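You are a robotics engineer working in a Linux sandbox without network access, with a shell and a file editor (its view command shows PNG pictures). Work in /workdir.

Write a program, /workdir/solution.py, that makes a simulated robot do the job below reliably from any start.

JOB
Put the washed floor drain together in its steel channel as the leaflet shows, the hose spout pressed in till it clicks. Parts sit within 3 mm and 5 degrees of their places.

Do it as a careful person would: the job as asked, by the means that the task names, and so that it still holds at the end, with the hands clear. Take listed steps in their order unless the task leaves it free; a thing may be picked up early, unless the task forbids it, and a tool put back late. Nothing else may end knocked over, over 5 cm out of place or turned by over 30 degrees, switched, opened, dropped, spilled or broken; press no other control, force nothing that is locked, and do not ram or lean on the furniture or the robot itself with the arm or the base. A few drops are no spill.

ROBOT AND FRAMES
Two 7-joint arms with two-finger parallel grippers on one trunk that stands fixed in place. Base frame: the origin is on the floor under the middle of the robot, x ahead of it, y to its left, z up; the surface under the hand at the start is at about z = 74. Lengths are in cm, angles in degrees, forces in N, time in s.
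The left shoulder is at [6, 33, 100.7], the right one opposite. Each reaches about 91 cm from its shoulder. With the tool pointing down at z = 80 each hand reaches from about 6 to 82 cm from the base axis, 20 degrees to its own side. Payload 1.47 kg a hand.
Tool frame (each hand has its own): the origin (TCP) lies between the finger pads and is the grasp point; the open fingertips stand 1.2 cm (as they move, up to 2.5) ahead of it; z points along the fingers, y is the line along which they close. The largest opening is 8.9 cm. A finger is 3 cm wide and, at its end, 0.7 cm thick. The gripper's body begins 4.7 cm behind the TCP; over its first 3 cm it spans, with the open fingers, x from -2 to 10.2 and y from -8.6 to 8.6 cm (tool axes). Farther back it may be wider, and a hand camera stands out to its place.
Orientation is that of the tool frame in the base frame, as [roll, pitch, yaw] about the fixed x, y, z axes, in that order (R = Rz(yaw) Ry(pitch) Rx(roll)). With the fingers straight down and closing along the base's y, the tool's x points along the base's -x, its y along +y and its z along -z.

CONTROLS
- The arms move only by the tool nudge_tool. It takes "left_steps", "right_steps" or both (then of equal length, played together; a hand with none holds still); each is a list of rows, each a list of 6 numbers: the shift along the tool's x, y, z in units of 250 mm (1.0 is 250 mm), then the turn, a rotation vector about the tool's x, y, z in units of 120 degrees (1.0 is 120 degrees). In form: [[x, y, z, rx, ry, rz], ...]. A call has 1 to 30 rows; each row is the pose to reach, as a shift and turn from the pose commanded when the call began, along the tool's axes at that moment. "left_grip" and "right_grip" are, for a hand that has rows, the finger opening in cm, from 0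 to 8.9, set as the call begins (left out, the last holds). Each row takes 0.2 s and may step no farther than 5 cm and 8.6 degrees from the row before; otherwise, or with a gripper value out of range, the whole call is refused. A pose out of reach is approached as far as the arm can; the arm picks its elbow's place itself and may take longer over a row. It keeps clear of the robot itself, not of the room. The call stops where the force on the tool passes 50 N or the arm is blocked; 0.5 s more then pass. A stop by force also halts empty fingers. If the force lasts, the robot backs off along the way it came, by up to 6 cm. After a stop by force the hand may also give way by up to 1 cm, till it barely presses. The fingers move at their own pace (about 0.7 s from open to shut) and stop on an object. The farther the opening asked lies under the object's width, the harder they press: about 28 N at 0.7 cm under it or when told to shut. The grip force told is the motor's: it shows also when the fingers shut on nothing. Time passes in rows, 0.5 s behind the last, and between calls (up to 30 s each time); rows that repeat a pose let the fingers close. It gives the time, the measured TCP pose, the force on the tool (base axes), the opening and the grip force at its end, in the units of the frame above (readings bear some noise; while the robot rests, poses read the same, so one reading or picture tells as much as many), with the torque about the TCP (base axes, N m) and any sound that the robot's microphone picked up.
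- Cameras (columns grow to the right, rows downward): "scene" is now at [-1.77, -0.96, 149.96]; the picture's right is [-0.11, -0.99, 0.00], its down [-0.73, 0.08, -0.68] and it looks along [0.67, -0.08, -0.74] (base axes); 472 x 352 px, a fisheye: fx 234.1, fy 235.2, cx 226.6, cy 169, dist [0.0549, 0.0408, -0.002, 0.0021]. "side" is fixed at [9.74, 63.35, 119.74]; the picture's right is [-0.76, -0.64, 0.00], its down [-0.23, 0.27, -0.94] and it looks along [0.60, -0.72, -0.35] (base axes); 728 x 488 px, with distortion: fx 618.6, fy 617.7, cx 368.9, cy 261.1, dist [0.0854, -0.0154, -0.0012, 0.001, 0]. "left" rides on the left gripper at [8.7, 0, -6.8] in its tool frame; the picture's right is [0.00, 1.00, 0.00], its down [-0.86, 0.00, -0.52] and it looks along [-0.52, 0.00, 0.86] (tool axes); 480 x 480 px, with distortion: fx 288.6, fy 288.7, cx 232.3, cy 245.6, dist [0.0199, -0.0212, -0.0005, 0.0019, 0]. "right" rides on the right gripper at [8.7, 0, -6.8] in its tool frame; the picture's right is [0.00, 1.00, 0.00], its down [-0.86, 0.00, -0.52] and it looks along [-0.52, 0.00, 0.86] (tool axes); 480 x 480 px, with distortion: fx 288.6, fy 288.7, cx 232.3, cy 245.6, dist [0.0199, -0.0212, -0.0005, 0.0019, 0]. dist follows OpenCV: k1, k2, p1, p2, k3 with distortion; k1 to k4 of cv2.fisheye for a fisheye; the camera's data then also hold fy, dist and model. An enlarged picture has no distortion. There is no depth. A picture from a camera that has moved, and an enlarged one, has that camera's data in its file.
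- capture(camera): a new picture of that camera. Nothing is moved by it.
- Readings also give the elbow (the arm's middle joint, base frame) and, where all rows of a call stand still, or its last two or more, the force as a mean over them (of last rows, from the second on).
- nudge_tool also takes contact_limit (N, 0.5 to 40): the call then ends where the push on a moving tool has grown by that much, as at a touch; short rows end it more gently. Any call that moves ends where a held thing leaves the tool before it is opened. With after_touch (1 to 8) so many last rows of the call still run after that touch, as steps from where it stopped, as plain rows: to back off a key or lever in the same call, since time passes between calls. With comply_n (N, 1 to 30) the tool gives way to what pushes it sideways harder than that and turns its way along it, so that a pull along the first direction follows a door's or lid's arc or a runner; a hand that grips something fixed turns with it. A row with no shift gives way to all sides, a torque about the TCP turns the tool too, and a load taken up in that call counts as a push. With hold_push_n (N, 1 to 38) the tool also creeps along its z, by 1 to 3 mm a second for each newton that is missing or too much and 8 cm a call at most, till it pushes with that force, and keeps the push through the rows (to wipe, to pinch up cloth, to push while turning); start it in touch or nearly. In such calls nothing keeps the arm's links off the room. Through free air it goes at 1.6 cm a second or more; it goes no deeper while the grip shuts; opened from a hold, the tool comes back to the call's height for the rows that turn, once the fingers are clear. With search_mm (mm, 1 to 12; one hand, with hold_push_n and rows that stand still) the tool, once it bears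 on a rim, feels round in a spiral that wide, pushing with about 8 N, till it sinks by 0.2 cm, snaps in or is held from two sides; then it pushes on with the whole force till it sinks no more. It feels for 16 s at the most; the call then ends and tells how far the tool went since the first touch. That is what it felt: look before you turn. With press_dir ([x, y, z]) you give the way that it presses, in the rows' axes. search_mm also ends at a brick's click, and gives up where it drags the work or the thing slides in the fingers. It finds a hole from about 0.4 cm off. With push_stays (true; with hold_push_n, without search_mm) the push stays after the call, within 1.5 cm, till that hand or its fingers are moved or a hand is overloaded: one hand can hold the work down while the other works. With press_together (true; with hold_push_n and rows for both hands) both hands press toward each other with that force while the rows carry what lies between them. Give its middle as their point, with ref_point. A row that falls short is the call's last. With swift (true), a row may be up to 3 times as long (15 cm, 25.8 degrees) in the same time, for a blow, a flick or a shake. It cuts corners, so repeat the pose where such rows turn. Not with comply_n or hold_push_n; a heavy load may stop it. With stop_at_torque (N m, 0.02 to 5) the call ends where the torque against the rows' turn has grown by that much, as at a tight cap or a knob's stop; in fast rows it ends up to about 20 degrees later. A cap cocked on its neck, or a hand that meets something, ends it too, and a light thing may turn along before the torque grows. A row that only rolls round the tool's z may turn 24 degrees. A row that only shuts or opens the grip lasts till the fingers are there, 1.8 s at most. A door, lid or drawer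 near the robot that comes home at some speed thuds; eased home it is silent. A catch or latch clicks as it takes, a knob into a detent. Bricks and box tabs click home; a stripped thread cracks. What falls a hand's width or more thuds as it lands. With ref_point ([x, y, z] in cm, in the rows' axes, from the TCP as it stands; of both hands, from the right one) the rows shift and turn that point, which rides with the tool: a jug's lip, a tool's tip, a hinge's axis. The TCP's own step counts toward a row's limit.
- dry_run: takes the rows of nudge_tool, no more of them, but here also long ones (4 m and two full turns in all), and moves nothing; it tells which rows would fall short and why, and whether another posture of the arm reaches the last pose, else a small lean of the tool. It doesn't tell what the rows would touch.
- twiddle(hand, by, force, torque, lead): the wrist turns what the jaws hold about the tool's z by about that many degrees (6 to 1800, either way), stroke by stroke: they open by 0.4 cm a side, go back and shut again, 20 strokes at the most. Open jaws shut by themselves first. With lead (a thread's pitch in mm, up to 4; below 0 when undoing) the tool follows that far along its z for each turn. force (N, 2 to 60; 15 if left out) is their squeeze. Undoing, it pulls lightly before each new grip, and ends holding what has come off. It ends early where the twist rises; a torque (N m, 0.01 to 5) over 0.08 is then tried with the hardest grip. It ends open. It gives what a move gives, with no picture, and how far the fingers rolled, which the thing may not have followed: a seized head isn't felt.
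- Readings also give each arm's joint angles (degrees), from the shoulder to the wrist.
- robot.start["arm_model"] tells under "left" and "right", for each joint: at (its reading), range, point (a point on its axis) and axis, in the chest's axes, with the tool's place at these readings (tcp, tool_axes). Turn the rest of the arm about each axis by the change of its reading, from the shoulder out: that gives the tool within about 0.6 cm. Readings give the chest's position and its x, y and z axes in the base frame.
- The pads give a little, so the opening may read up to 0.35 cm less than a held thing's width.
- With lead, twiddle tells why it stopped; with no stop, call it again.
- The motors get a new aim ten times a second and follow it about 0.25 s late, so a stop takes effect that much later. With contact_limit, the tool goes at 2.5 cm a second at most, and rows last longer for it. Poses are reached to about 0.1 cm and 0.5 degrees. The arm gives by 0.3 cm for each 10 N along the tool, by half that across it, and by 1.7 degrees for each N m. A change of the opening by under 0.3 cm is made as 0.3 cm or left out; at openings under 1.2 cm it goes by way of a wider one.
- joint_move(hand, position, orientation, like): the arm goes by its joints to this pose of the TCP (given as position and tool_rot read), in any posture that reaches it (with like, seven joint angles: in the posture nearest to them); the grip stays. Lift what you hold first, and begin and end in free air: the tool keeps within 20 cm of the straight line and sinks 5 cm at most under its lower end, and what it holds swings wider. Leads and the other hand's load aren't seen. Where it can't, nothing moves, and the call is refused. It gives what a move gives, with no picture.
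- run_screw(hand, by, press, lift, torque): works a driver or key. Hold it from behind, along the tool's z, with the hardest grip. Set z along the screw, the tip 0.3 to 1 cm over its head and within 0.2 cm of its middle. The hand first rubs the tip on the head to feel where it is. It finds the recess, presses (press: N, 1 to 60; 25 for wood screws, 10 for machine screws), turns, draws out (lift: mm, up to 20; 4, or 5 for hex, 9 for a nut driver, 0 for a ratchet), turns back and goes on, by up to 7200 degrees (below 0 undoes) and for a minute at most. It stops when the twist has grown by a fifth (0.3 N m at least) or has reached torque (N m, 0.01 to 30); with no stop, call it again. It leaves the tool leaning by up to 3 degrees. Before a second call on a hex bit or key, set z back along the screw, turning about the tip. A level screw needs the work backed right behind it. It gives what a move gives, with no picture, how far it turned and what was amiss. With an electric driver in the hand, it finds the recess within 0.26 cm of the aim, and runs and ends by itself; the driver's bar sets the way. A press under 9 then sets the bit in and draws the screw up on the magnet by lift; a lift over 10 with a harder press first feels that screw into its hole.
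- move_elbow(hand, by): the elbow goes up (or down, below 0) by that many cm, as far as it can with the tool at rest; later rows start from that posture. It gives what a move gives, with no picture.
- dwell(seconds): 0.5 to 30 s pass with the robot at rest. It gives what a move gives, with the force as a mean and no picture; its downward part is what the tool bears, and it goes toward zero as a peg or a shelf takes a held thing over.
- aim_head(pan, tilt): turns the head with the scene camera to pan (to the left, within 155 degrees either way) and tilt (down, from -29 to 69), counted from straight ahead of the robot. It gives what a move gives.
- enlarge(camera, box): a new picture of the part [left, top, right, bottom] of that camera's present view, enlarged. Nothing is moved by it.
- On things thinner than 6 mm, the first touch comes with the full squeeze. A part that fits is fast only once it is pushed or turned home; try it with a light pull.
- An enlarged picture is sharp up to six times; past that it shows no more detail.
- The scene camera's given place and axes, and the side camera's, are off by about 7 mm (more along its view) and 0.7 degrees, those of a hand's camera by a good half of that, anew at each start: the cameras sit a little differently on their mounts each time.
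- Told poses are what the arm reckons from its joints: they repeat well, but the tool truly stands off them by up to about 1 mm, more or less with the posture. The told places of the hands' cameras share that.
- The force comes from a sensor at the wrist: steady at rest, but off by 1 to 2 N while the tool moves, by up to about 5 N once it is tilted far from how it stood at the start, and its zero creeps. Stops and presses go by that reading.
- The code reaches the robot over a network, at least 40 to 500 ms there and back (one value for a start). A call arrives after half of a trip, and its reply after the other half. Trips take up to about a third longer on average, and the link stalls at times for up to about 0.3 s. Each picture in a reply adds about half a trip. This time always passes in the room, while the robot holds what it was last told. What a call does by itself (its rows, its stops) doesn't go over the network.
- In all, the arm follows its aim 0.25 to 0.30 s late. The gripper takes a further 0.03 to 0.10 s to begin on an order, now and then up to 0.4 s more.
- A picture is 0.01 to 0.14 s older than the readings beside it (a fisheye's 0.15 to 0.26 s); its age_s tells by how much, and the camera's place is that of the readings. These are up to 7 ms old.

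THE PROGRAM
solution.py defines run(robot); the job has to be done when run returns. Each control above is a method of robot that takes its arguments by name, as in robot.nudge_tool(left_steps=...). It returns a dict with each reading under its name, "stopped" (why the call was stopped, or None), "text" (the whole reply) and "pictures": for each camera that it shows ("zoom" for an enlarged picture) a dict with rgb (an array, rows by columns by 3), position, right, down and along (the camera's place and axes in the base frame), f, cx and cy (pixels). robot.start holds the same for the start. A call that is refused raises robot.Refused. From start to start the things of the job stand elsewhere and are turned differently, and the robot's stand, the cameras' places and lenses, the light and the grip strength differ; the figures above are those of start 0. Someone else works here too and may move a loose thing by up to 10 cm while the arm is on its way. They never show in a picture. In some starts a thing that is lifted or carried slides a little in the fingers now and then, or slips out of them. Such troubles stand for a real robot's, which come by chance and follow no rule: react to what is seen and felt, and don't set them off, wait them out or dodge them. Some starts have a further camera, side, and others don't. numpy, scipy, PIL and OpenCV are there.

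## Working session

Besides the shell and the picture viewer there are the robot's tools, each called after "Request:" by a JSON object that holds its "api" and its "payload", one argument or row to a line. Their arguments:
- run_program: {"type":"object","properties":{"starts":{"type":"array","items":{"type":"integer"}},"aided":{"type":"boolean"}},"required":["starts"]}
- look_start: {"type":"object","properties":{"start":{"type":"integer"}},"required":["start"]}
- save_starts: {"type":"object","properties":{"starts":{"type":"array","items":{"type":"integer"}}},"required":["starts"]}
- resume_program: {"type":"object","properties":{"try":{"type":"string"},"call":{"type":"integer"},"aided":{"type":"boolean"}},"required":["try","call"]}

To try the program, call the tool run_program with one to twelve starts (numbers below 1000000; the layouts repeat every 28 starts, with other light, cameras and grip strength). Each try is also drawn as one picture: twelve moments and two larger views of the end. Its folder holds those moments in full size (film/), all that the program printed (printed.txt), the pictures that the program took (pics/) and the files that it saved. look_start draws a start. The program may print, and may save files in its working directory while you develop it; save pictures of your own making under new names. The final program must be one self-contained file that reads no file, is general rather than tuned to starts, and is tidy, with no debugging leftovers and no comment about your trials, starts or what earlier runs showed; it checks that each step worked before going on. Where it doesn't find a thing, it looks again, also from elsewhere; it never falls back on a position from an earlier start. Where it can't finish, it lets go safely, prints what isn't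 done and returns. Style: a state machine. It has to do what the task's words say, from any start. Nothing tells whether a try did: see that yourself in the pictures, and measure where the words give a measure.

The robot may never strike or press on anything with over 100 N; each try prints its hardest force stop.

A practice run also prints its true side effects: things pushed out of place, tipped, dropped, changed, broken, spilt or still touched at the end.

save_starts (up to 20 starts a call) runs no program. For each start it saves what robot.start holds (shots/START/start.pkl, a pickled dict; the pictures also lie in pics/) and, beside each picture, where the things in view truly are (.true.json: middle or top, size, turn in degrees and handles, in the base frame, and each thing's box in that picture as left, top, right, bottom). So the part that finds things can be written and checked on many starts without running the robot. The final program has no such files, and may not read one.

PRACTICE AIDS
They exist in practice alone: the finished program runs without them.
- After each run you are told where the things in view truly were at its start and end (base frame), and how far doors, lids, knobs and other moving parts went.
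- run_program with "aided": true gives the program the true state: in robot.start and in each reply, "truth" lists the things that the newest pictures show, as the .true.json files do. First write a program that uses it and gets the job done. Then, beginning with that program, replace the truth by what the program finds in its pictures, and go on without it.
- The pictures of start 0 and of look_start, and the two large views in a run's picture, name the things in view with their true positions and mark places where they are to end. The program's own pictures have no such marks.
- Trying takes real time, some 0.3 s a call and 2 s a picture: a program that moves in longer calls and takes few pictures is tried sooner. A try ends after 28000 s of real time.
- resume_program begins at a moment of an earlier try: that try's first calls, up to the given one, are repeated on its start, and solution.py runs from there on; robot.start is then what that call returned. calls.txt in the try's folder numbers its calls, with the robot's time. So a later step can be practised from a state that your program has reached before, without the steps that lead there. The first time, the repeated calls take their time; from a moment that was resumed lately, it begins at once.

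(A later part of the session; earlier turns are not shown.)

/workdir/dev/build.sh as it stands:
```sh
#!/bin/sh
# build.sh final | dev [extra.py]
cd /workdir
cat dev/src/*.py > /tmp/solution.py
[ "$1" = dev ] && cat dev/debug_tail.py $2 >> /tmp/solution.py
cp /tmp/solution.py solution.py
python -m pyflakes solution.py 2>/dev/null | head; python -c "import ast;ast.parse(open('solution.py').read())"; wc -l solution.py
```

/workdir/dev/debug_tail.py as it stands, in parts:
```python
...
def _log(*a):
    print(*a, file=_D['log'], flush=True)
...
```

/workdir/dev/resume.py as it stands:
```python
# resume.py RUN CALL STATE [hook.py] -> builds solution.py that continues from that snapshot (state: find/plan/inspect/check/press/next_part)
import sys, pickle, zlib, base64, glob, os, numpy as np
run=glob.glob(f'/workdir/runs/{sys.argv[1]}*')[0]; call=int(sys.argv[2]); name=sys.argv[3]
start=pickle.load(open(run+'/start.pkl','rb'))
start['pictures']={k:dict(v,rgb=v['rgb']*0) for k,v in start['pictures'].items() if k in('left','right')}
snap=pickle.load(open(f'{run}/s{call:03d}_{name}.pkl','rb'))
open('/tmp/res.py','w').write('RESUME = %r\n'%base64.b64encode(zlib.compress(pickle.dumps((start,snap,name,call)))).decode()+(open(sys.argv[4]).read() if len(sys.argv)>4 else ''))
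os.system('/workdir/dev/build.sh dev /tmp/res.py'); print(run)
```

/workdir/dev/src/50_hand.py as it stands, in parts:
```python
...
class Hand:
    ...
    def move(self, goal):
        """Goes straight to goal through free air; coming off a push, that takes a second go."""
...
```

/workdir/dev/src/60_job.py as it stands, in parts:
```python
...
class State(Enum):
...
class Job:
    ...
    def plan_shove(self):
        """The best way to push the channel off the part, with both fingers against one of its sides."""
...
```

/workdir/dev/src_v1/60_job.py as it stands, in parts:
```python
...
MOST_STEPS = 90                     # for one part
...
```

```bash
cd /workdir && sed -n 1,340p dev/src/60_job.py
```

```text
# ---------------------------------------------------------------- the job

class State(Enum):
    PREPARE = auto()
    SURVEY = auto()
    CALIBRATE = auto()
    TAKE_STOCK = auto()
    NEXT_PART = auto()
    SEARCH = auto()
    FIND = auto()
    PLAN = auto()
    MAKE_ROOM = auto()
    PICK = auto()
    INSPECT = auto()
    HAND_OVER = auto()
    PUT_DOWN = auto()
    SEAT = auto()
    CHECK = auto()
    PRESS = auto()
    REVIEW = auto()
    RECOVER = auto()
    LET_GO = auto()
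    FINISH = auto()
    END = auto()


@dataclass
class Move:
    """A planned step: the state that carries it out, with the hand, the grip, the pose and the route that it needs."""
    cost: float = np.inf
    state: State = None
    hand: Hand = None
    grip: Grip = None
    target: np.ndarray = None
    route: np.ndarray = None


def cheapest(moves):
    return min(moves, key=lambda move: move.cost, default=Move())


@dataclass
class Effort:
    """What has been tried with the present part, so that no failure is repeated in the same way."""
    clicks: int = 0             # those heard before it
    steps: int = 0
    troubles: int = 0
    troubles_in_hand: int = 0
    searches: int = 0
    presses: int = 0
    last_seen: np.ndarray = None
    picks: list = field(default_factory=list)
    false_spots: list = field(default_factory=list)
    poor_views: list = field(default_factory=list)


TABLE = 74
# Where a hand looks over the table from, round by round: x, y (to its own side), z, heading (outward), lean.
OVERVIEWS = ((50, 20, 112, 0, 42), (56, 38, 111, -10, 36), (42, 4, 112, 0, 36), (62, 14, 111, 0, 22),
             (44, 46, 112, 20, 40), (44, 24, 112, 0, 12))
CALIBRATION_LEANS = ((45, 55), (0, 10), (0, 10), (0, 10), (45, 55))
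GLIMPSED, SURE, PLAIN = 1.2, 1.4, 1.9   # scores by which a thing counts as seen from afar, from close by, beyond doubt
SUPPORTED = 0.36                        # the share of its outline that has to show where a thing is expected
# How a held part may have slid: along the tool's x and z, and about its y.
SMALL_SLIPS = ((0, 0, 0), (0, 0, 14), (0, 0, -14), (0.6, 0, 0), (-0.6, 0, 0), (0, 0.6, 0))
LARGE_SLIPS = tuple(product((0, -1.2, 1.2), (0, 1), (0, -20, 20, -40, 40, -65, 65)))
NUDGES = ((0, 0), (0, 0.15), (0, -0.15), (0.15, 0), (-0.15, 0))
PUSHES = (24, 33, 40)
GIVE = 0.07                             # how far arm and fingers give, in cm for each newton
SHOVE = 4                               # how far the channel is pushed to make room
MOST_STEPS = 100                        # for one part


class Job:
    def __init__(self, robot):
        self.link = Link(robot)
        self.hands = left, right = Hand(self.link, 'left'), Hand(self.link, 'right')
        left.other, right.other = right, left
        self.table = TABLE
        self.leaflet, self.channel = Thing(KINDS['leaflet']), Thing(KINDS['channel'])
        self.parts = [Thing(KINDS[name]) for name in ORDER]
        self.hand, self.part, self.move, self.effort = left, None, None, Effort()
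        self.overviews, self.rounds, self.reviews, self.calibrated, self.lost = [], 0, 0, False, False

    def run(self, state=State.PREPARE):
        while state is not State.END:
            self.effort.steps += 1
            if self.effort.steps > MOST_STEPS and state is not State.FINISH:
                state = State.LET_GO
            try:
                state = getattr(self, state.name.lower())()
            except Trouble as trouble:
                print(f'{state.name}: {trouble}')
                self.lost |= isinstance(trouble, Lost)
                state = {State.LET_GO: State.FINISH, State.FINISH: State.END}.get(state, State.RECOVER)
        missing = [part.kind.name for part in self.parts if not part.done]
        print('Not done: ' + ', '.join(missing) if missing else 'The drain is put together.')

    # ---- what is known

    def others(self, *things):
        return [t for t in (self.leaflet, self.channel, *self.parts) if t.pose is not None and t not in things]

    def scene(self, *without):
        return Scene(self.table, self.others(*without, *(hand.load for hand in self.hands)))

    @property
    def drain(self):
        return [self.channel] + [part for part in self.parts if part.done]

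    @property
    def cover(self):
        """The thing by which the drain's place is told: the grate once it is on, till then the channel."""
        return next((part for part in self.drain if part.shape is GRATE), self.channel)

    @property
    def free_seats(self):
        """The poses in the channel's frame that the present part may end in."""
        kind = self.part.kind
        taken = [part.seat for part in self.drain if part.kind is kind]
        return np.concatenate([seat @ kind.spins for seat in kind.seats if all(apart(seat, T)[0] > 1 for T in taken)])

    @property
    def clicked(self):
        return self.link.clicks > self.effort.clicks

    def misfit(self, part, seat):
        """A part's shift from a seat, and its angle to it."""
        T = inv(self.channel.pose) @ part.pose
        angle = apart(seat, T)[1] if part.kind.spin else angle_between(T[:3, 2], UP)
        return put(T, part.shape.middle) - put(seat, part.shape.middle), angle

    def place_drain(self, T):
        """Takes T for the cover's pose, and moves the whole drain with it."""
        cover = self.cover
        T = min(T @ cover.kind.spins, key=lambda spun: apart(spun, cover.pose)[1])
        self.channel.pose = flattened(T if cover is self.channel else T @ inv(cover.seat))
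        for part in self.drain[1:]:
            part.pose = self.channel.pose @ part.seat

    def nearest_hand(self, point):
        return min(self.hands, key=lambda hand: norm(point - hand.arm.shoulder) - 5 * (hand is self.hand))

    def use(self, hand):
        hand.other.park(self.scene())
        self.hand = hand
        return hand

    # ---- measuring

    def take_overviews(self):
        x, y, z, heading, lean = OVERVIEWS[self.rounds % len(OVERVIEWS)]
        self.rounds += 1
        self.overviews = []
        for hand in (self.hand, self.hand.other):
            self.use(hand).travel(shift(x, y * hand.arm.side, z) @ aim(heading * hand.arm.side, lean), self.scene(), WIDEST)
            self.overviews.append(hand.look())
            if hand.camera.table_tint is None:
                hand.camera.table_tint = np.median(self.overviews[-1].tint()[0][100:300].reshape(-1, 2), axis=0)

    def score(self, kind, T, views, others):
        """How well the views bear out a thing, less what speaks against that place."""
        middle = put(T, kind.shape.middle)
        disproved = sum(norm(middle - spot) < 2.5 for spot in self.effort.false_spots)
        colourless = kind.colour == 'grey' and kind.seats and middle[2] > self.table + 6
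        return judge(kind, T, views, others) - 0.3 * disproved + 0.3 * bool(colourless)

    def spot(self, things, spread):
        """Looks for these things in the overviews; the best matches get their places first."""
        others, found = self.others(), []
        for kind, view in product(dict.fromkeys(thing.kind for thing in things), self.overviews):
            for T in search(kind, view, np.array([62, view.eye[1], self.table]), 45, others, spread):
                found.append((self.score(kind, T, self.overviews, others), Thing(kind, T)))
        for score, match in sorted(found, key=lambda pair: -pair[0]):
            wanted = [thing for thing in things if thing.kind is match.kind and thing.pose is None]
            if score > GLIMPSED and wanted and not any(match.overlaps(other) for other in self.others()):
                wanted[0].pose = match.pose

    def ranked(self, poses, views):
        """Poses of the present part with their scores, the likeliest first."""
        kind, others = self.part.kind, self.others(self.part)
        scored = [(self.score(kind, T, views, others), T) for T in poses
                  if not any(Thing(kind, T).overlaps(other) for other in others if other.kind is kind)]
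        return sorted(scored, key=lambda pair: -pair[0]) or [(0, None)]

    def measure_drain(self, views):
        cover = self.cover
        T, support = best_fit(cover.shape, [cover.pose], views, self.others(cover), LEVEL)
        if support < SUPPORTED:
            raise Trouble('the channel is not where it was')
        self.place_drain(T)

    def search_drain(self, view, spread):
        """The cover's pose in a view, wherever it may have been moved; None if it does not show."""
        cover, others = self.cover, self.others(*self.drain)
        poses = search(cover.kind, view, cover.pose[:3, 3], 14, others, spread, 2)
        poses.append(best_fit(cover.shape, [cover.pose], [view], others, spread)[0])
        T = max(poses, key=lambda T: judge(cover.kind, T, [view], others))
        if fit(cover.shape, T, [view], others, spread, FINE)[1] > SUPPORTED:
            return min(T @ cover.kind.spins, key=lambda spun: apart(spun, cover.pose)[1])
        return None

    def locate_drain(self, hand):
        """Finds the drain afresh, in two views that agree; returns them."""
        views, found = [], []
        for _ in range(4):
            views.append(hand.look_at(self.channel.top, self.scene(), views, margin=2 if found else 12))
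            T = self.search_drain(views[-1], LEVEL)
            if T is not None:
                found = [view for view in found if apart(T, self.cover.pose)[0] < 1] + views[-1:]
                self.place_drain(T)
            if len(found) == 2:
                self.measure_drain(found)
                return found
        raise Trouble('the channel does not show')

    def measure_load(self, hand, views):
        """Finds how the held part sits in the fingers."""
        part, tool = hand.load, hand.pose
        for slips in (SMALL_SLIPS, LARGE_SLIPS):
            guesses = [tool @ shift(x, 0, z) @ turn('y', a) @ inv(hand.grip.pose) for x, z, a in slips]
            T, support = best_fit(part.shape, guesses, views, self.others(part), IN_HAND, tool[:3, :3])
            if support > SUPPORTED + 0.08:
                break
        if support < SUPPORTED:
            raise Trouble(f'the {part.kind.name} does not show in the fingers')
        part.pose, hand.grip = T, replace(hand.grip, pose=inv(T) @ tool)

    def leave(self, climb):
        """Lets go and rises. If the part clings to a finger it is gripped again, and the state to go on with is told."""
        hand, part, before = self.hand, self.part, self.hand.pose
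        hand.release(hand.grip.width + LOOSENING)
        hand.rise(3)
        view, others = hand.look(part.middle + 1.5 * UP, part.shape.radius + 3), self.others(part)
        stayed, came = (fit(part.shape, T, [view], others, LOOSE) for T in (part.pose, hand.pose @ inv(before) @ part.pose))
        if came[1] > max(stayed[1], SUPPORTED) and came[0][2, 3] - part.pose[2, 3] > 2:
            part.pose = came[0]
            hand.take(part, hand.grip)
        hand.rise(climb - 3)
        return State.INSPECT if hand.load else None

    # ---- planning

    def plan_seat(self, hand, grip):
        kind, scene, seats = self.part.kind, self.scene(self.part), self.free_seats
        if not grip.final:
            return Move()
        places = self.channel.pose @ shift(0, 0, kind.entry) @ seats
        detour = [apart(hand.pose, place @ grip.pose) @ (0.01, 0.004) * bool(hand.load) for place in places]
        cost, i = plan_release(hand.arm, grip, places, scene, scene.climb(kind.shape, places[0]), np.array(detour))
        return Move(cost, State.SEAT, hand, grip, None if i is None else seats[i])

    def plan_hand_over(self, hand, grip):
        kind, moves = self.part.kind, []
        for taken in distinct((g for g in kind.grips if not g.swivel and np.isfinite(self.plan_seat(hand.other, g).cost)), 3):
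            cost, place, taken = plan_handover(hand.arm, grip, hand.other.arm, taken, kind, self.scene(self.part))
            if place is not None:
                moves.append(Move(3 + cost + taken.cost, State.HAND_OVER, hand, taken, place))
        return cheapest(moves)

    def plan_put_down(self, hand, grip):
        """The best way to lay the held part on a free spot, upright if that can be."""
        kind, scene, moves = self.part.kind, self.scene(self.part), []
        spots = np.array([(x, y, self.table + 2) for x, y in product(range(36, 69, 4), range(-40, 41, 4))], float)
        room = Scene(-np.inf, scene.things).room(np.c_[spots, np.full(len(spots), kind.shape.radius)], 7)
        cost = np.abs(spots[:, :2] - (46, 10 * hand.arm.side)).sum(1) / 6 - room
        spots = spots[np.argsort(np.where(room > 1, cost, np.inf))[:min((room > 1).sum(), 12):2]]
        for tilt, rests in zip(kind.tilts, kind.rests):
            places = np.array([shift(x, y, self.table) @ rest @ spin for (x, y, _), rest, spin in product(spots, rests, kind.spins)])
            places = places.reshape(-1, 4, 4)
            places = places[(places @ grip.pose)[:, 2, 2] < -0.4]
            if len(places):
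                aside = np.abs(places[:, 1, 3]) / 30
                cost, i = plan_release(hand.arm, grip, shift(0, 0, 0.15) @ places, scene, HEADROOM + 1.8, aside)
                moves.append(Move(cost + (12 if tilt else 6), State.PUT_DOWN, hand, grip, None if i is None else places[i]))
        return cheapest(moves)

    def plan_regrip(self, hand, grip):
        return cheapest([self.plan_hand_over(hand, grip), self.plan_put_down(hand, grip)])

    def plan_shove(self):
        """The best way to push the channel off the part, with both fingers against one of its sides."""
        points = put(inv(self.channel.pose) @ self.part.pose, self.part.shape.sparse)
        scene, loose, moves = self.scene(), Scene(-np.inf, self.others(*self.drain)), []
        if points[:, 2].max() > 7 or beside(points) > 7:
            return Move()
        for heading, hand in product((0, 90, 180, 270), self.hands):
            frame, way = self.channel.pose @ turn('z', heading), turn('z', heading)[:3, 0] * SHOVE
            swept = np.concatenate([put(self.channel.pose, CHANNEL.sparse + p) for p in steps(0 * way, way, 1)[2:]])
            gain = beside(points - way) - beside(points)
            if gain < 1 or loose.room(np.c_[swept, np.zeros(len(swept))]).min() < 0.3:
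                continue
            side = frame @ shift(-np.abs(way) @ CHANNEL.half / SHOVE - 2.6, 0, 7.8)
            poses = np.array([side @ aim(back, lean) @ shift(0, 0, -fingertip(WIDEST)) for back, lean in product((0, 180), (0, 12, -12))])
            push = shift(frame[:3, 0] * (SHOVE + 1))
            cost, i, _ = best_pose(hand.arm, poses, scene, lambda poses: scene.tightness(placed(sweep(WIDEST), poses)),
                                   [route(6)], hand.arm.solve(push @ poses)[1])
            if i is not None:
                moves.append(Move(16 + cost - gain, State.MAKE_ROOM, hand, None, poses[i], push))
        return cheapest(moves)

    def picks(self, grips, worth=lambda: np.inf):
        """The ways to take the part with these grips, as long as they cost less than is worth it."""
        part, scene = self.part, self.scene(self.part)
        routes = [route(scene.climb(part.shape, part.pose), aside) for aside in ways_out(part, self.channel)]
        for grip, hand in product(grips, self.hands if routes else ()):
            if grip.cost >= worth():
                return
            cost, goal, shifts = plan_pick(hand.arm, part, grip, scene, routes, self.effort.picks)
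            if grip.cost + cost < worth():
                yield Move(grip.cost + cost, State.PICK, hand, grip, goal, shifts)

    # ---- states

    def prepare(self):
        for hand in self.hands:
            hand.swing(hand.home)
        return State.SURVEY

    def survey(self):
        self.take_overviews()
        self.leaflet.pose = self.channel.pose = None
        self.spot([self.leaflet, self.channel], ROUGHLY_LEVEL)
        if self.channel.pose is None or (self.leaflet.pose is None and self.rounds < 3):
            return State.SURVEY
        return State.CALIBRATE

    def calibrate(self):
        """Learns from several views of the channel how each camera sits on its mount."""
        reference = None
        for hand in (self.hand, self.hand.other):
            self.use(hand)
            views, poses, poor = [], [], []
            while len(views) < len(CALIBRATION_LEANS):
                view = hand.look_at(self.channel.top, self.scene(), views + poor, leans=CALIBRATION_LEANS[len(views)])
                T = self.search_drain(view, ROUGHLY_LEVEL)
                if T is None and len(poor) < 3:
                    poor.append(view)
```

```bash
cd /workdir && sed -n 341,700p dev/src/60_job.py
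```

```text
                elif T is None or (poses and apart(T, poses[0])[0] > 3):
                    raise Trouble('the channel is not where it was')
                else:
                    views.append(view)
                    poses.append(T)
            T = fit_mount(hand.camera, CHANNEL, views, poses)
            T, support = fit(CHANNEL, T, views, self.others(self.channel), (1, 1, 1, 0.005, 0.005, 0.3), FINE, camera=hand.camera)
            if support < SUPPORTED:
                raise Trouble(f'the {hand.name} camera\'s views do not agree')
            if reference is not None and apart(T, reference)[0] < 0.4:
                hand.bias = hand.bias + reference[:3, 3] - T[:3, 3]
            else:
                reference = T
        self.place_drain(reference)
        self.table, self.calibrated, self.effort = reference[2, 3], True, Effort()
        return State.TAKE_STOCK

    def take_stock(self):
        """Finds everything that is still loose in overviews of the table; what is missing is looked for once more."""
        loose, leaflet = [self.leaflet] + [part for part in self.parts if not part.done], self.leaflet.pose
        for thing in loose:
            thing.pose = None
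        for _ in range(2):
            missing = [thing for thing in loose if thing.pose is None]
            if missing and not self.overviews:
                self.take_overviews()
            self.spot([thing for thing in missing if thing.shape.radius > 10], ON_TABLE)
            self.spot([thing for thing in missing if thing.shape.radius < 10], ON_TABLE)
            self.overviews = []
            if self.leaflet.pose is None:
                self.leaflet.pose = leaflet
        return State.FIND if self.part else State.NEXT_PART

    def next_part(self):
        waiting = [part for part in self.parts if not part.done]
        if not waiting:
            return State.FINISH
        self.part, self.effort = waiting[0], Effort(self.link.clicks)
        return State.REVIEW if self.part.shape is GRATE and self.reviews < 3 else State.FIND

    def search(self):
        """Looks for the part in turn around its last place, in the drain, all over the table and under the channel."""
        part, kind, effort, channel = self.part, self.part.kind, self.effort, self.channel.pose
        if part.pose is not None:
            effort.last_seen, part.pose = part.middle, None
        place, effort.searches = ('around', 'drain', 'table', 'under')[effort.searches % 4], effort.searches + 1
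        if place == 'table' or effort.last_seen is None and effort.searches == 1:
            return State.TAKE_STOCK
        if place == 'around' and effort.last_seen is not None:
            points = np.array([(*effort.last_seen[:2], self.table) + 10 * turn('z', a)[:3, 0] for a in range(0, 360, 20)])
        elif place == 'under':
            points = put(channel, [(x, (-1) ** (effort.searches // 4) * 4.5, 2) for x in range(-14, 15, 2)])
        else:
            points = self.channel.top
        middle, others = points.mean(0), self.others(part)
        view = self.use(self.nearest_hand(middle)).look_at(points, self.scene(), effort.poor_views[-3:], margin=8)
        poses = search(kind, view, np.r_[middle[:2], self.table], 18, others)
        if place == 'drain':
            height = 9.3 if self.cover is self.channel else 12.3
            poses += search_tumbled(kind, view, put(channel, [(x, 0, height) for x in (-11, -4, 4, 11)]), 5, others, 16)
        score, T = self.ranked(poses, [view])[0]
        if score < GLIMPSED:
            effort.poor_views.append(view)
            return State.SEARCH
        part.pose = T
        return State.FIND

    def find(self):
        """Looks at the part from two sides, to know where and how it lies."""
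        part, kind, effort = self.part, self.part.kind, self.effort
        if part.pose is None:
            return State.SEARCH
        hand, others, middle = self.use(self.nearest_hand(part.middle)), self.others(part), part.middle
        views = [hand.look_at(part.top, self.scene(), effort.poor_views[-2:], margin=4)]
        resting = self.ranked(search(kind, views[0], np.r_[middle[:2], self.table], 4, others, count=2), views)
        tumbled = [(0, None)]
        if resting[0][0] < PLAIN:
            poses = search_tumbled(kind, views[0], [middle], 3, others, 5)
            tumbled = self.ranked(poses + [best_fit(kind.shape, [part.pose], views, others, LOOSE)[0]], views)
        score = max(resting[0][0], tumbled[0][0])
        if score > GLIMPSED:
            part.pose = (resting if resting[0][0] == score else tumbled)[0][1]
            views.append(hand.look_at(part.top, self.scene(), views, margin=4))
            resting, tumbled = (self.ranked([best_fit(kind.shape, [T], views, others, spread)[0] for s, T in group[:4] if s], views)[0]
                                for group, spread in ((resting, LEVEL), (tumbled, LOOSE)))
            score, T = resting if resting[0] > tumbled[0] - 0.08 else tumbled
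        if score < SURE:
            effort.false_spots.append(middle)
            effort.poor_views.append(views[0])
            part.pose = part.pose if effort.last_seen is None else None
            return State.SEARCH
        part.pose, effort.searches, effort.last_seen = T, 0, None
        part.seat = min(self.free_seats, key=lambda seat: apart(self.channel.pose @ seat, T) @ (1, 0.02))
        off, angle = self.misfit(part, part.seat)
        return State.CHECK if norm(off[:2]) < 0.8 and off[2] < kind.mouth + 0.3 and angle < 16 else State.PLAN

    def plan(self):
        """Chooses hand and grip: one that also seats the part if it can be, else one that leads to such a grip."""
        grips, best = self.part.kind.grips, Move()
        for pick in self.picks([grip for grip in grips if grip.final], lambda: best.cost):
            best = cheapest([best, replace(pick, cost=pick.cost + self.plan_seat(pick.hand, pick.grip).cost)])
        if best.cost > 8:
            picks = sorted(self.picks(grips), key=lambda pick: pick.cost)
            for hand in self.hands:
                own = {id(pick.grip): pick for pick in picks if pick.hand is hand}
                for grip in distinct((pick.grip for pick in own.values()), 5):
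                    pick = own[id(grip)]
                    best = cheapest([best, replace(pick, cost=pick.cost + self.plan_regrip(hand, grip).cost)])
            best = cheapest([best, self.plan_shove()])
        if np.isinf(best.cost):
            raise Trouble(f'there is no way to take the {self.part.kind.name}')
        self.move = best
        return best.state

    def make_room(self):
        """Pushes the channel a little way off a part that lies too close to it to be taken."""
        hand, start = self.use(self.move.hand), self.move.target
        hand.travel(shift(0, 0, 6) @ start, self.scene(), WIDEST)
        if not hand.feel(start, 6, 0.4):
            raise Trouble('the fingers met something')
        hand.feel(self.move.route @ start, 30, 0.25)
        hand.move(start)
        self.locate_drain(hand)
        return State.FIND

    def pick(self):
        part, grip, hand, effort = self.part, self.move.grip, self.use(self.move.hand), self.effort
        planned, relative, top = part.pose, inv(part.pose) @ self.move.target, self.move.route[-1]
        aside = top[:3, 3] * (1, 1, 0)
        hand.travel(top @ self.move.target, self.scene(), grip.opening)
        for stop in (aside if aside.any() else 3 * UP, 0 * UP, None):
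            view = hand.look(part.middle, part.shape.radius + 1.5)
            part.pose, support = fit(part.shape, part.pose, [view], self.others(part), ON_TABLE)
            if support < SUPPORTED - 0.06 or (apart(part.pose, planned) > (0.8, 8)).any():
                part.pose = planned
                effort.picks.append(self.move.target)
                raise Lost(f'the {part.kind.name} is not where it was')
            if stop is not None and not hand.feel(shift(stop) @ part.pose @ relative, 6, 0.5 if stop.any() else 0.3):
                effort.picks.append(self.move.target)
                raise Trouble('the fingers met something')
        hand.trim(part.pose @ relative)
        effort.picks.append(self.move.target)
        effort.clicks, effort.troubles_in_hand, effort.presses = self.link.clicks, 0, 0
        part.pose = part.swivelled(grip.swivel)
        hand.take(part, grip)
        for way in [aside + 0.3 * UP] * int(aside.any()) + [2 * UP]:
            if not hand.feel(shift(way) @ hand.pose, 12, 0.4):
                hand.release(grip.opening)
                raise Trouble(f'the {part.kind.name} is caught')
        hand.rise(top[2, 3] - 2)
        return State.INSPECT

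    def inspect(self):
        """Looks at the part in the fingers and decides how it goes on from there."""
        hand, part = self.hand, self.part
        self.measure_load(hand, [hand.look(part.middle, part.shape.radius + 1.5)])
        self.move = self.plan_seat(hand, hand.grip)
        if np.isinf(self.move.cost):
            self.move = self.plan_regrip(hand, hand.grip)
        if np.isinf(self.move.cost):
            raise Trouble(f'there is no way on with the {part.kind.name}')
        return self.move.state

    def hand_over(self):
        part, grip, giver, taker = self.part, self.move.grip, self.use(self.hand), self.hand.other
        giver.travel(self.move.target @ giver.grip.pose, self.scene())
        taker.travel(part.pose @ grip.pose @ shift(0, 0, -STANDOFF), self.scene(), grip.opening)
        for back in (3, 0):
            self.measure_load(giver, [hand.look(part.middle, part.shape.radius + 1.5) for hand in self.hands])
            if (apart(part.pose, self.move.target) > (1, 10)).any():
                raise Trouble(f'the {part.kind.name} has slid in the fingers')
            if not taker.feel(part.pose @ grip.pose @ shift(0, 0, -back), 5, 0.3):
                raise Trouble('the hands met')
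        taker.trim(part.pose @ grip.pose)
        taker.take(part, grip)
        self.hand = taker
        giver.release(giver.grip.opening)
        giver.move(giver.pose @ shift(0, 0, -STANDOFF))
        giver.park(self.scene())
        return State.INSPECT

    def put_down(self):
        hand, place = self.use(self.hand), self.move.target
        hand.travel(shift(0, 0, HEADROOM + 1.8) @ place @ hand.grip.pose, self.scene())
        if hand.feel(shift(0, 0, 1) @ place @ hand.grip.pose, 5, 0.5):
            hand.feel(shift(0, 0, -0.2) @ place @ hand.grip.pose, 4, 0.15)
        self.effort.picks.clear()
        return self.leave(HEADROOM + 1.8) or State.FIND

    def seat(self):
        part, kind, hand = self.part, self.part.kind, self.use(self.hand)

        def goal(height, nudge=(0, 0)):
            return self.channel.pose @ shift(*nudge, height) @ part.seat @ hand.grip.pose

        def height():
            return part.pose[2, 3] - (self.channel.pose @ part.seat)[2, 3]

        part.seat = self.move.target
        climb = self.scene().climb(kind.shape, self.channel.pose @ part.seat)
        if kind.shape is GRATE:
            self.uncover_drain()
        hand.travel(goal(climb), self.scene())
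        if kind.shape is not GRATE:
            self.measure_drain([hand.look()])
        for nudge in NUDGES:
            for above, force in ((kind.mouth + 0.6, 5), (kind.mouth + 0.6, None)):
                self.measure_load(hand, [hand.look(part.middle, kind.shape.radius + 1.5)])
                if (apart(hand.pose, goal(height())) > (1.2, 5)).any():
                    hand.rise(climb - height())
                    return State.INSPECT
                if not force:
                    hand.trim(goal(above, nudge))
                elif not hand.feel(goal(above, nudge), force, 0.4):
                    raise Trouble(f'the {kind.name} met something on its way down')
            for force in (4.5, 11):
                free = hand.feel(goal(kind.entry - (0.15 if kind.entry else 0.7), nudge), force, 0.15)
                if free and not kind.entry and height() < -0.4:
                    raise Trouble(f'nothing bears the {kind.name}')
                if height() < kind.entry + 0.3:
                    return self.leave(climb) or State.CHECK
            hand.rise(kind.mouth + 0.6 - height())
        raise Trouble(f'the {kind.name} does not go in')

    def uncover_drain(self):
        """Lets the free hand measure the channel, which the held grate hides from the other."""
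        hand = self.hand
        if beside(put(inv(self.channel.pose) @ self.part.pose, GRATE.sparse)) < 0:
            hand.travel(shift(0, 20 * hand.arm.side, 0) @ hand.pose, self.scene())
        self.locate_drain(hand.other)
        hand.other.park(self.scene())

    def check(self):
        """Measures the part against its place, from two sides."""
        part, kind, hand, effort, views = self.part, self.part.kind, self.hand, self.effort, []
        for _ in range(2):
            views.append(hand.look_at(part.top, self.scene(), effort.poor_views[-2:] + views, margin=5))
        self.measure_drain(views)
        seat = self.channel.pose @ part.seat
        T, support = best_fit(kind.shape, (seat, part.pose, shift(0, 0, kind.mouth) @ seat), views, self.others(part), LOOSE)
        if support < SUPPORTED:
            effort.poor_views += views
            raise Trouble(f'the {kind.name} does not show in its place')
        part.pose = T
        off, angle = self.misfit(part, part.seat)
        snug = self.clicked if kind.clicks else off[2] < 0.1 and angle < 1.5
        if norm(off) < 0.22 and angle < 3.5 and (snug or not kind.pusher or effort.presses >= 2):
            part.done = True
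            print(f'The {kind.name} sits within {10 * norm(off):.1f} mm and {angle:.1f} degrees of its place.')
            return State.NEXT_PART
        if kind.pusher and norm(off[:2]) < 0.8 and off[2] < kind.mouth + 0.3 and angle < 16 and effort.presses < len(PUSHES):
            return State.PRESS
        return State.PLAN

    def press(self):
        """Pushes the part home with both fingertips, harder each time."""
        part, kind, scene = self.part, self.part.kind, self.scene(self.part)
        opening, height = kind.pusher
        places, moves = self.channel.pose @ part.seat @ kind.spins, []
        for hand, lean in product(self.hands, (0, 10, 20)):
            tips = Grip(shift(0, 0, height) @ aim(0, lean) @ shift(1.15 * bool(lean), 0, -fingertip(opening)), opening)
            cost, i = plan_release(hand.arm, tips, places, scene, 7)
            if i is not None:
                moves.append(Move(cost + lean / 5 + (hand is not self.hand), State.PRESS, hand, tips, places[i] @ tips.pose))
        if not moves:
            raise Trouble(f'the {kind.name} cannot be reached to press it')
        hand, home = self.use(cheapest(moves).hand), cheapest(moves).target
        relative, above = inv(self.channel.pose) @ home, max(self.misfit(part, part.seat)[0][2], 0) + 0.7
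        hand.travel(shift(0, 0, 7.5) @ home, self.scene(), opening)
        self.measure_drain([hand.look()])
        home = self.channel.pose @ relative
        hand.feel(shift(0, 0, above) @ home, 5, 0.4)
        for force in PUSHES[self.effort.presses:]:
            hand.trim(shift(0, 0, above) @ home)
            hand.feel(shift(0, 0, -0.3 - GIVE * force) @ home, force, 0.18)
            hand.move(shift(0, 0, above) @ home)
            if self.clicked or not kind.clicks:
                break
        self.effort.presses += 1
        hand.rise(7)
        part.pose = self.channel.pose @ part.seat
        return State.CHECK

    def review(self):
        """Before the grate hides them: are the basket and the combs still in their places?"""
        self.reviews += 1
        views = self.locate_drain(self.hand)
        for part in self.drain[1:]:
            if not part.kind.pusher:
                part.pose, support = fit(part.shape, part.pose, views, self.others(part), LOOSE)
                off, angle = self.misfit(part, part.seat)
                part.done = support > SUPPORTED - 0.06 and norm(off) < 0.28 and angle < 4.5
        return State.FIND if all(part.done for part in self.parts[:self.parts.index(self.part)]) else State.NEXT_PART

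    def recover(self):
        """Gets the hands clear and looks afresh; a part that gives trouble in the fingers is laid down."""
        holder, effort = next((hand for hand in self.hands if hand.load), None), self.effort
        if not self.calibrated:
            return State.SURVEY
        if self.lost and self.part.pose is not None:
            effort.last_seen, effort.searches, self.part.pose = self.part.middle, 0, None
        for hand in self.hands:
            hand.back_off(self.scene())
        self.hand = holder or self.hand
        self.locate_drain(self.use(self.hand))
        self.lost, effort.troubles = False, effort.troubles + 1
        if holder:
            effort.troubles_in_hand += 1
            self.move = self.plan_put_down(holder, holder.grip) if effort.troubles_in_hand > 2 else Move()
            return self.move.state if np.isfinite(self.move.cost) else State.INSPECT
        return State.FIND if self.part and effort.troubles % 3 else State.TAKE_STOCK

    def let_go(self):
        """Lays down whatever is held."""
        for hand in self.hands:
            if hand.load:
                self.hand, self.move = hand, self.plan_put_down(hand, hand.grip)
                if np.isfinite(self.move.cost):
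                    self.put_down()
        return State.FINISH

    def finish(self):
        for hand in (self.hand, self.hand.other):
            hand.park(self.scene())
        return State.END


def run(robot):
    Job(robot).run()
```

```bash
cd /workdir && ls runs/015_start2 | grep -E '^s[0-9]' | tr '\n' ' '; cat > /tmp/hook.py <<'EOF'
def HOOK(job, state):
    plan = job.plan
    def forced():
        job.move = job.plan_shove(); job.plan = plan
        _log('shove cost', job.move.cost)
        job.effort.steps = MOST_STEPS - 5
        return State.MAKE_ROOM
    job.plan = forced
    job.run(state)
EOF
python dev/resume.py 015_start2 130 plan /tmp/hook.py
```

```text
s000_prepare.pkl s004_survey.pkl s015_calibrate.pkl s045_find.pkl s045_next_part.pkl s045_take_stock.pkl s053_pick.pkl s053_plan.pkl s063_inspect.pkl s064_seat.pkl s074_check.pkl s079_press.pkl s085_check.pkl s090_press.pkl s097_check.pkl s102_find.pkl s102_next_part.pkl s109_pick.pkl s109_plan.pkl s113_recover.pkl s116_find.pkl s119_find.pkl s119_take_stock.pkl s124_find.pkl s130_plan.pkl s130_recover.pkl s132_find.pkl s137_plan.pkl s137_recover.pkl s139_find.pkl s144_plan.pkl s144_recover.pkl s146_find.pkl s151_plan.pkl s151_recover.pkl s153_find.pkl s158_plan.pkl 1966 solution.py
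/workdir/runs/015_start2
```

Request:
{"api": "resume_program", "payload": {
  "try": "015_start2",
  "call": 130,
  "aided": true
}}

```text
start 2: the program ran to its end; ended at 420 s after 41 calls; force stops 0; side effects: none; picture: runs/017_start2/film.png
truly, at the start (base frame, cm): drain channel middle [48.6, 14.0, 79.3], turned -1.0 degrees; drain seal middle [71.3, 13.9, 75.2], turned -170.0 degrees; odour trap middle [54.1, 25.7, 76.7], turned -132.0 degrees; dip tube middle [66.3, 41.4, 76.4], turned -8.0 degrees; hair basket middle [69.5, 28.2, 75.4], turned 172.0 degrees; hair comb middle [76.8, 0.0, 75.1], turned -6.0 degrees; hair comb middle [52.1, -2.5, 75.1], turned 91.0 degrees; drain grate middle [89.3, -9.9, 75.0], turned -90.0 degrees; hose spout middle [55.1, -23.9, 75.8], turned -155.0 degrees
truly, at the end (base frame, cm): drain channel middle [48.6, 10.6, 79.3], turned 0.0 degrees; drain seal middle [48.6, 10.5, 78.9], turned -130.0 degrees; odour trap middle [56.2, 27.8, 76.7], turned 121.0 degrees; dip tube middle [66.3, 41.4, 76.4], turned -8.0 degrees; hair basket middle [69.5, 28.2, 75.4], turned 172.0 degrees; hair comb middle [76.8, 0.0, 75.1], turned -6.0 degrees; hair comb middle [52.1, -2.5, 75.1], turned 91.0 degrees; drain grate middle [89.3, -9.9, 75.0], turned -90.0 degrees; hose spout middle [55.1, -23.9, 75.8], turned -155.0 degrees
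Not done: odour trap, dip tube, hair basket, hair comb, hair comb, grate, hose spout
real 258 s, calls 171, pictures 9
```

```bash
cd /workdir && cat runs/017_start2/log.txt | cut -c1-200
```

```text
shove cost 12.239379962055644
MAKE_ROOM odour trap real 170 call 130
  c131 nudge l n11 t322 [54.31 22.37 89.61] F [ 0.3  0.3 -0.2] w 8.88 0.0 q [  2   9  10 118  -2  53  37] 
  c132 nudge l n10 t325 [51.32 22.46 89.42] F [-0.2  0.4 -0.1] w 8.88 0.1 q [ -1   4  14 125  -1  51 -23] 
  c133 nudge l n10 t328 [48.7  22.53 88.96] F [ 0.3  0.4 -0.1] w 8.88 0.0 q [ -2   0  15 130   0  50 -77] 
  c134 nudge l n15 L6 t332 [48.67 22.45 83.02] F [0.  0.3 0.2] w 8.88 0.0 q [ -1   7  15 134  -3  40 -75] 
  c135 nudge l n20 L30 t336 [48.69 18.12 83.03] F [-1.2 10.8  4.4] w 8.88 0.4 q [  2   9  17 131  -4  40 -68] 
  c136 nudge l n4 t338 [48.61 21.91 82.88] F [-0.2  0.4  0.1] w 8.88 0.1 q [ -1   7  15 134  -3  39 -74] 
  c137 nudge l n4 t341 [48.63 21.87 87.18] F [0.  0.5 0.1] w 8.88 0.1 q [ -1   2  16 132  -1  46 -76] 
  c138 nudge l n9 t344 [ 46.12   6.78 103.44] F [-0.1  0.7  0.2] w 8.88 0.1 q [  9   0  24 106   0  74 -72] 
    v0 0.38 0.56 0.21 J1.46 J2.10 J0.91 0.56  | hannel e[-0.09 -0.11  0.  ] tilt 0/0 | r trap e[-0.04 -0.1  -0.04] tilt 0/0
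  c140 nudge l n12 t350 [ 50.93  10.48 103.6 ] F [-0.1  0.4 -0.1] w 8.88 0.1 q [  7   5  20 100  -1  75  -6] 
  c141 nudge l n12 t354 [ 54.66  14.23 103.41] F [-0.2  0.5  0.2] w 8.88 0.0 q [ 8  8 14 96 -2 76 53] 
    v1 0.61 0.60 0.60 J2.30 J2.30 J2.30 0.61 0.61  | hannel e[-0.09 -0.08 -0.02] tilt 0/0 | r trap e[-0.04 -0.1  -0.04] tilt 0/0
FIND odour trap real 201 call 142
  c143 nudge l n7 t360 [58.84 21.87 89.72] F [-0.2  0.7  0.1] w 8.88 0.0 q [  0  18  13 107  -5  56  60] 
    v2 0.69 0.15 0.17 J2.85 J1.51 J1.47  | hannel e[-0.09 -0.08 -0.02] tilt 0/0 | r trap e[-0.05 -0.11 -0.09] tilt 0/0
  c145 nudge l n8 t365 [58.78 20.1  89.65] F [-0.2  0.3 -0.2] w 8.88 0.0 q [ -4  19  20 106  -8  57  12] 
  c146 nudge l n7 t367 [58.85 18.87 89.69] F [-0.3  0.6 -0.1] w 8.88 0.0 q [ -7  20  25 105 -10  58 -23] 
    v3 0.61 0.17 0.22 J2.60 J1.20 J1.35  | hannel e[-0.09 -0.08 -0.02] tilt 0/0 | r trap e[-0.05 -0.09 -0.04] tilt 0/0
PLAN odour trap real 214 call 147
  -> PICK left cost 0.57 grip [0.  0.  6.4] lean 0 w 5.4
PICK odour trap real 215 call 147
  c148 nudge l n12 t373 [57.9  19.83 91.21] F [ 0.   0.4 -0.1] w 7.2 0.0 q [  2  16  14 106  -5  58  50] 
  c149 nudge l n11 t376 [57.39 20.34 93.12] F [0.  0.3 0. ] w 7.2 0.1 q [  7  13   7 106  -2  61 107] 
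    v4 0.65  | hannel e[-0.09 -0.08 -0.02] tilt 0/0 | r trap e[ 0.   -0.08 -0.04] tilt 0/0
  c151 nudge l n20 L6 t381 [57.41 20.44 83.48] F [-0.2  0.5  0.2] w 7.2 0.1 q [  6  21   9 113  -5  46 109] 
    v5 0.68  | hannel e[-0.09 -0.08 -0.02] tilt 0/0 | r trap e[-0.   -0.07 -0.04] tilt 0/0
  c153 nudge l n11 L6 t384 [57.41 20.44 80.31] F [-0.4  0.5  0. ] w 7.2 0.0 q [  6  24   8 114  -5  42 109] 
    v6 0.65  | hannel e[-0.09 -0.08 -0.02] tilt 0/0 | r trap e[-0.01 -0.05 -0.05] tilt 0/0
  c155 nudge l n2 t386 [57.42 20.44 80.45] F [-0.6  0.3  0.1] w 7.2 0.1 q [  6  24   8 114  -5  42 109] 
  c156 nudge l n4 t388 [57.43 20.43 80.48] F [-0.1  0.2  0.4] w 5.41 25.2 q [  6  24   8 114  -5  42 109] 
  c157 nudge l n6 L12 t390 [57.43 20.4  82.48] F [-0.4  0.6 -0.3] w 5.41 24.9 q [  6  22   8 114  -5  45 109] 
  c158 nudge l n7 t392 [57.42 20.41 93.26] F [-0.2  0.2 -0.3] w 5.41 24.8 q [  6  13   9 106  -2  60 108] 
INSPECT odour trap real 231 call 158
  -> SEAT left cost 0.40 grip [-0.05 -0.03  6.52] lean 0 w 5.4
    v7 0.68  | hannel e[-0.09 -0.08 -0.02] tilt 0/0 | r trap e[-0.02 -0.11 -0.02] tilt 0/0
LET_GO odour trap real 233 call 159
PUT_DOWN odour trap real 233 call 159
  c160 nudge l n10 t396 [57.08 23.3  93.15] F [0.  0.1 0. ] w 5.41 25.0 q [  0  12  11 109  -2  60  63] 
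  c161 nudge l n9 t398 [56.52 25.85 93.27] F [-0.4  0.4 -0.2] w 5.41 24.7 q [ -4  10  12 111  -3  59  24] 
  c162 nudge l n9 t401 [56.11 27.86 93.3 ] F [-0.3  0.2 -0.4] w 5.41 25.1 q [ -7   8  14 113  -2  59  -9] 
  c163 nudge l n24 L5 t406 [56.   27.99 81.52] F [-0.3  0.2 -0.2] w 5.41 25.2 q [ -6  19  12 121  -6  41  -7] 
  c164 nudge l n9 L4 t409 [56.08 27.88 80.49] F [ 0.   0.3 -0.1] w 5.41 24.7 q [ -8  20  14 121  -8  40  -6] row 9 (left hand): TOUCH; the commanded pose now lies on the row's line, as far along as t
  c165 nudge l n4 t411 [56.08 27.88 80.49] F [-0.2  0.3  0. ] w 6.21 0.0 q [ -8  20  14 121  -8  40  -6] 
  c166 nudge l n3 t412 [56.06 27.9  83.54] F [-0.3  0.3  0.1] w 6.21 0.0 q [ -9  17  15 120  -6  44  -7] 
    v8 0.67 0.08  | hannel e[-0.09 -0.08 -0.02] tilt 0/0 | r trap e[-0.17  0.15 -0.09] tilt 0/0
  c168 nudge l n6 t415 [56.09 27.9  93.31] F [-0.3  0.3 -0.1] w 6.21 0.1 q [ -9   8  16 113  -2  59  -9] 
FINISH odour trap real 253 call 168
  c169 nudge l n8 t417 [ 43.81  45.2  103.6 ] F [-0.2  0.6  0.2] w 6.21 0.1 q [-20 -20   1 127   2  68 -27] 
  c170 nudge l n7 t419 [ 30.03  49.92 108.01] F [-0.3  0.4  0.1] w 6.21 0.0 q [-28 -48 -10 140   2  75 -36] 
  c171 move_ l n0 t420 [ 30.05  49.92 108.02] F [-0.2  0.3  0.1] w 6.21 0.0 q [-28 -48 -10 140   2  75 -35] 
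```

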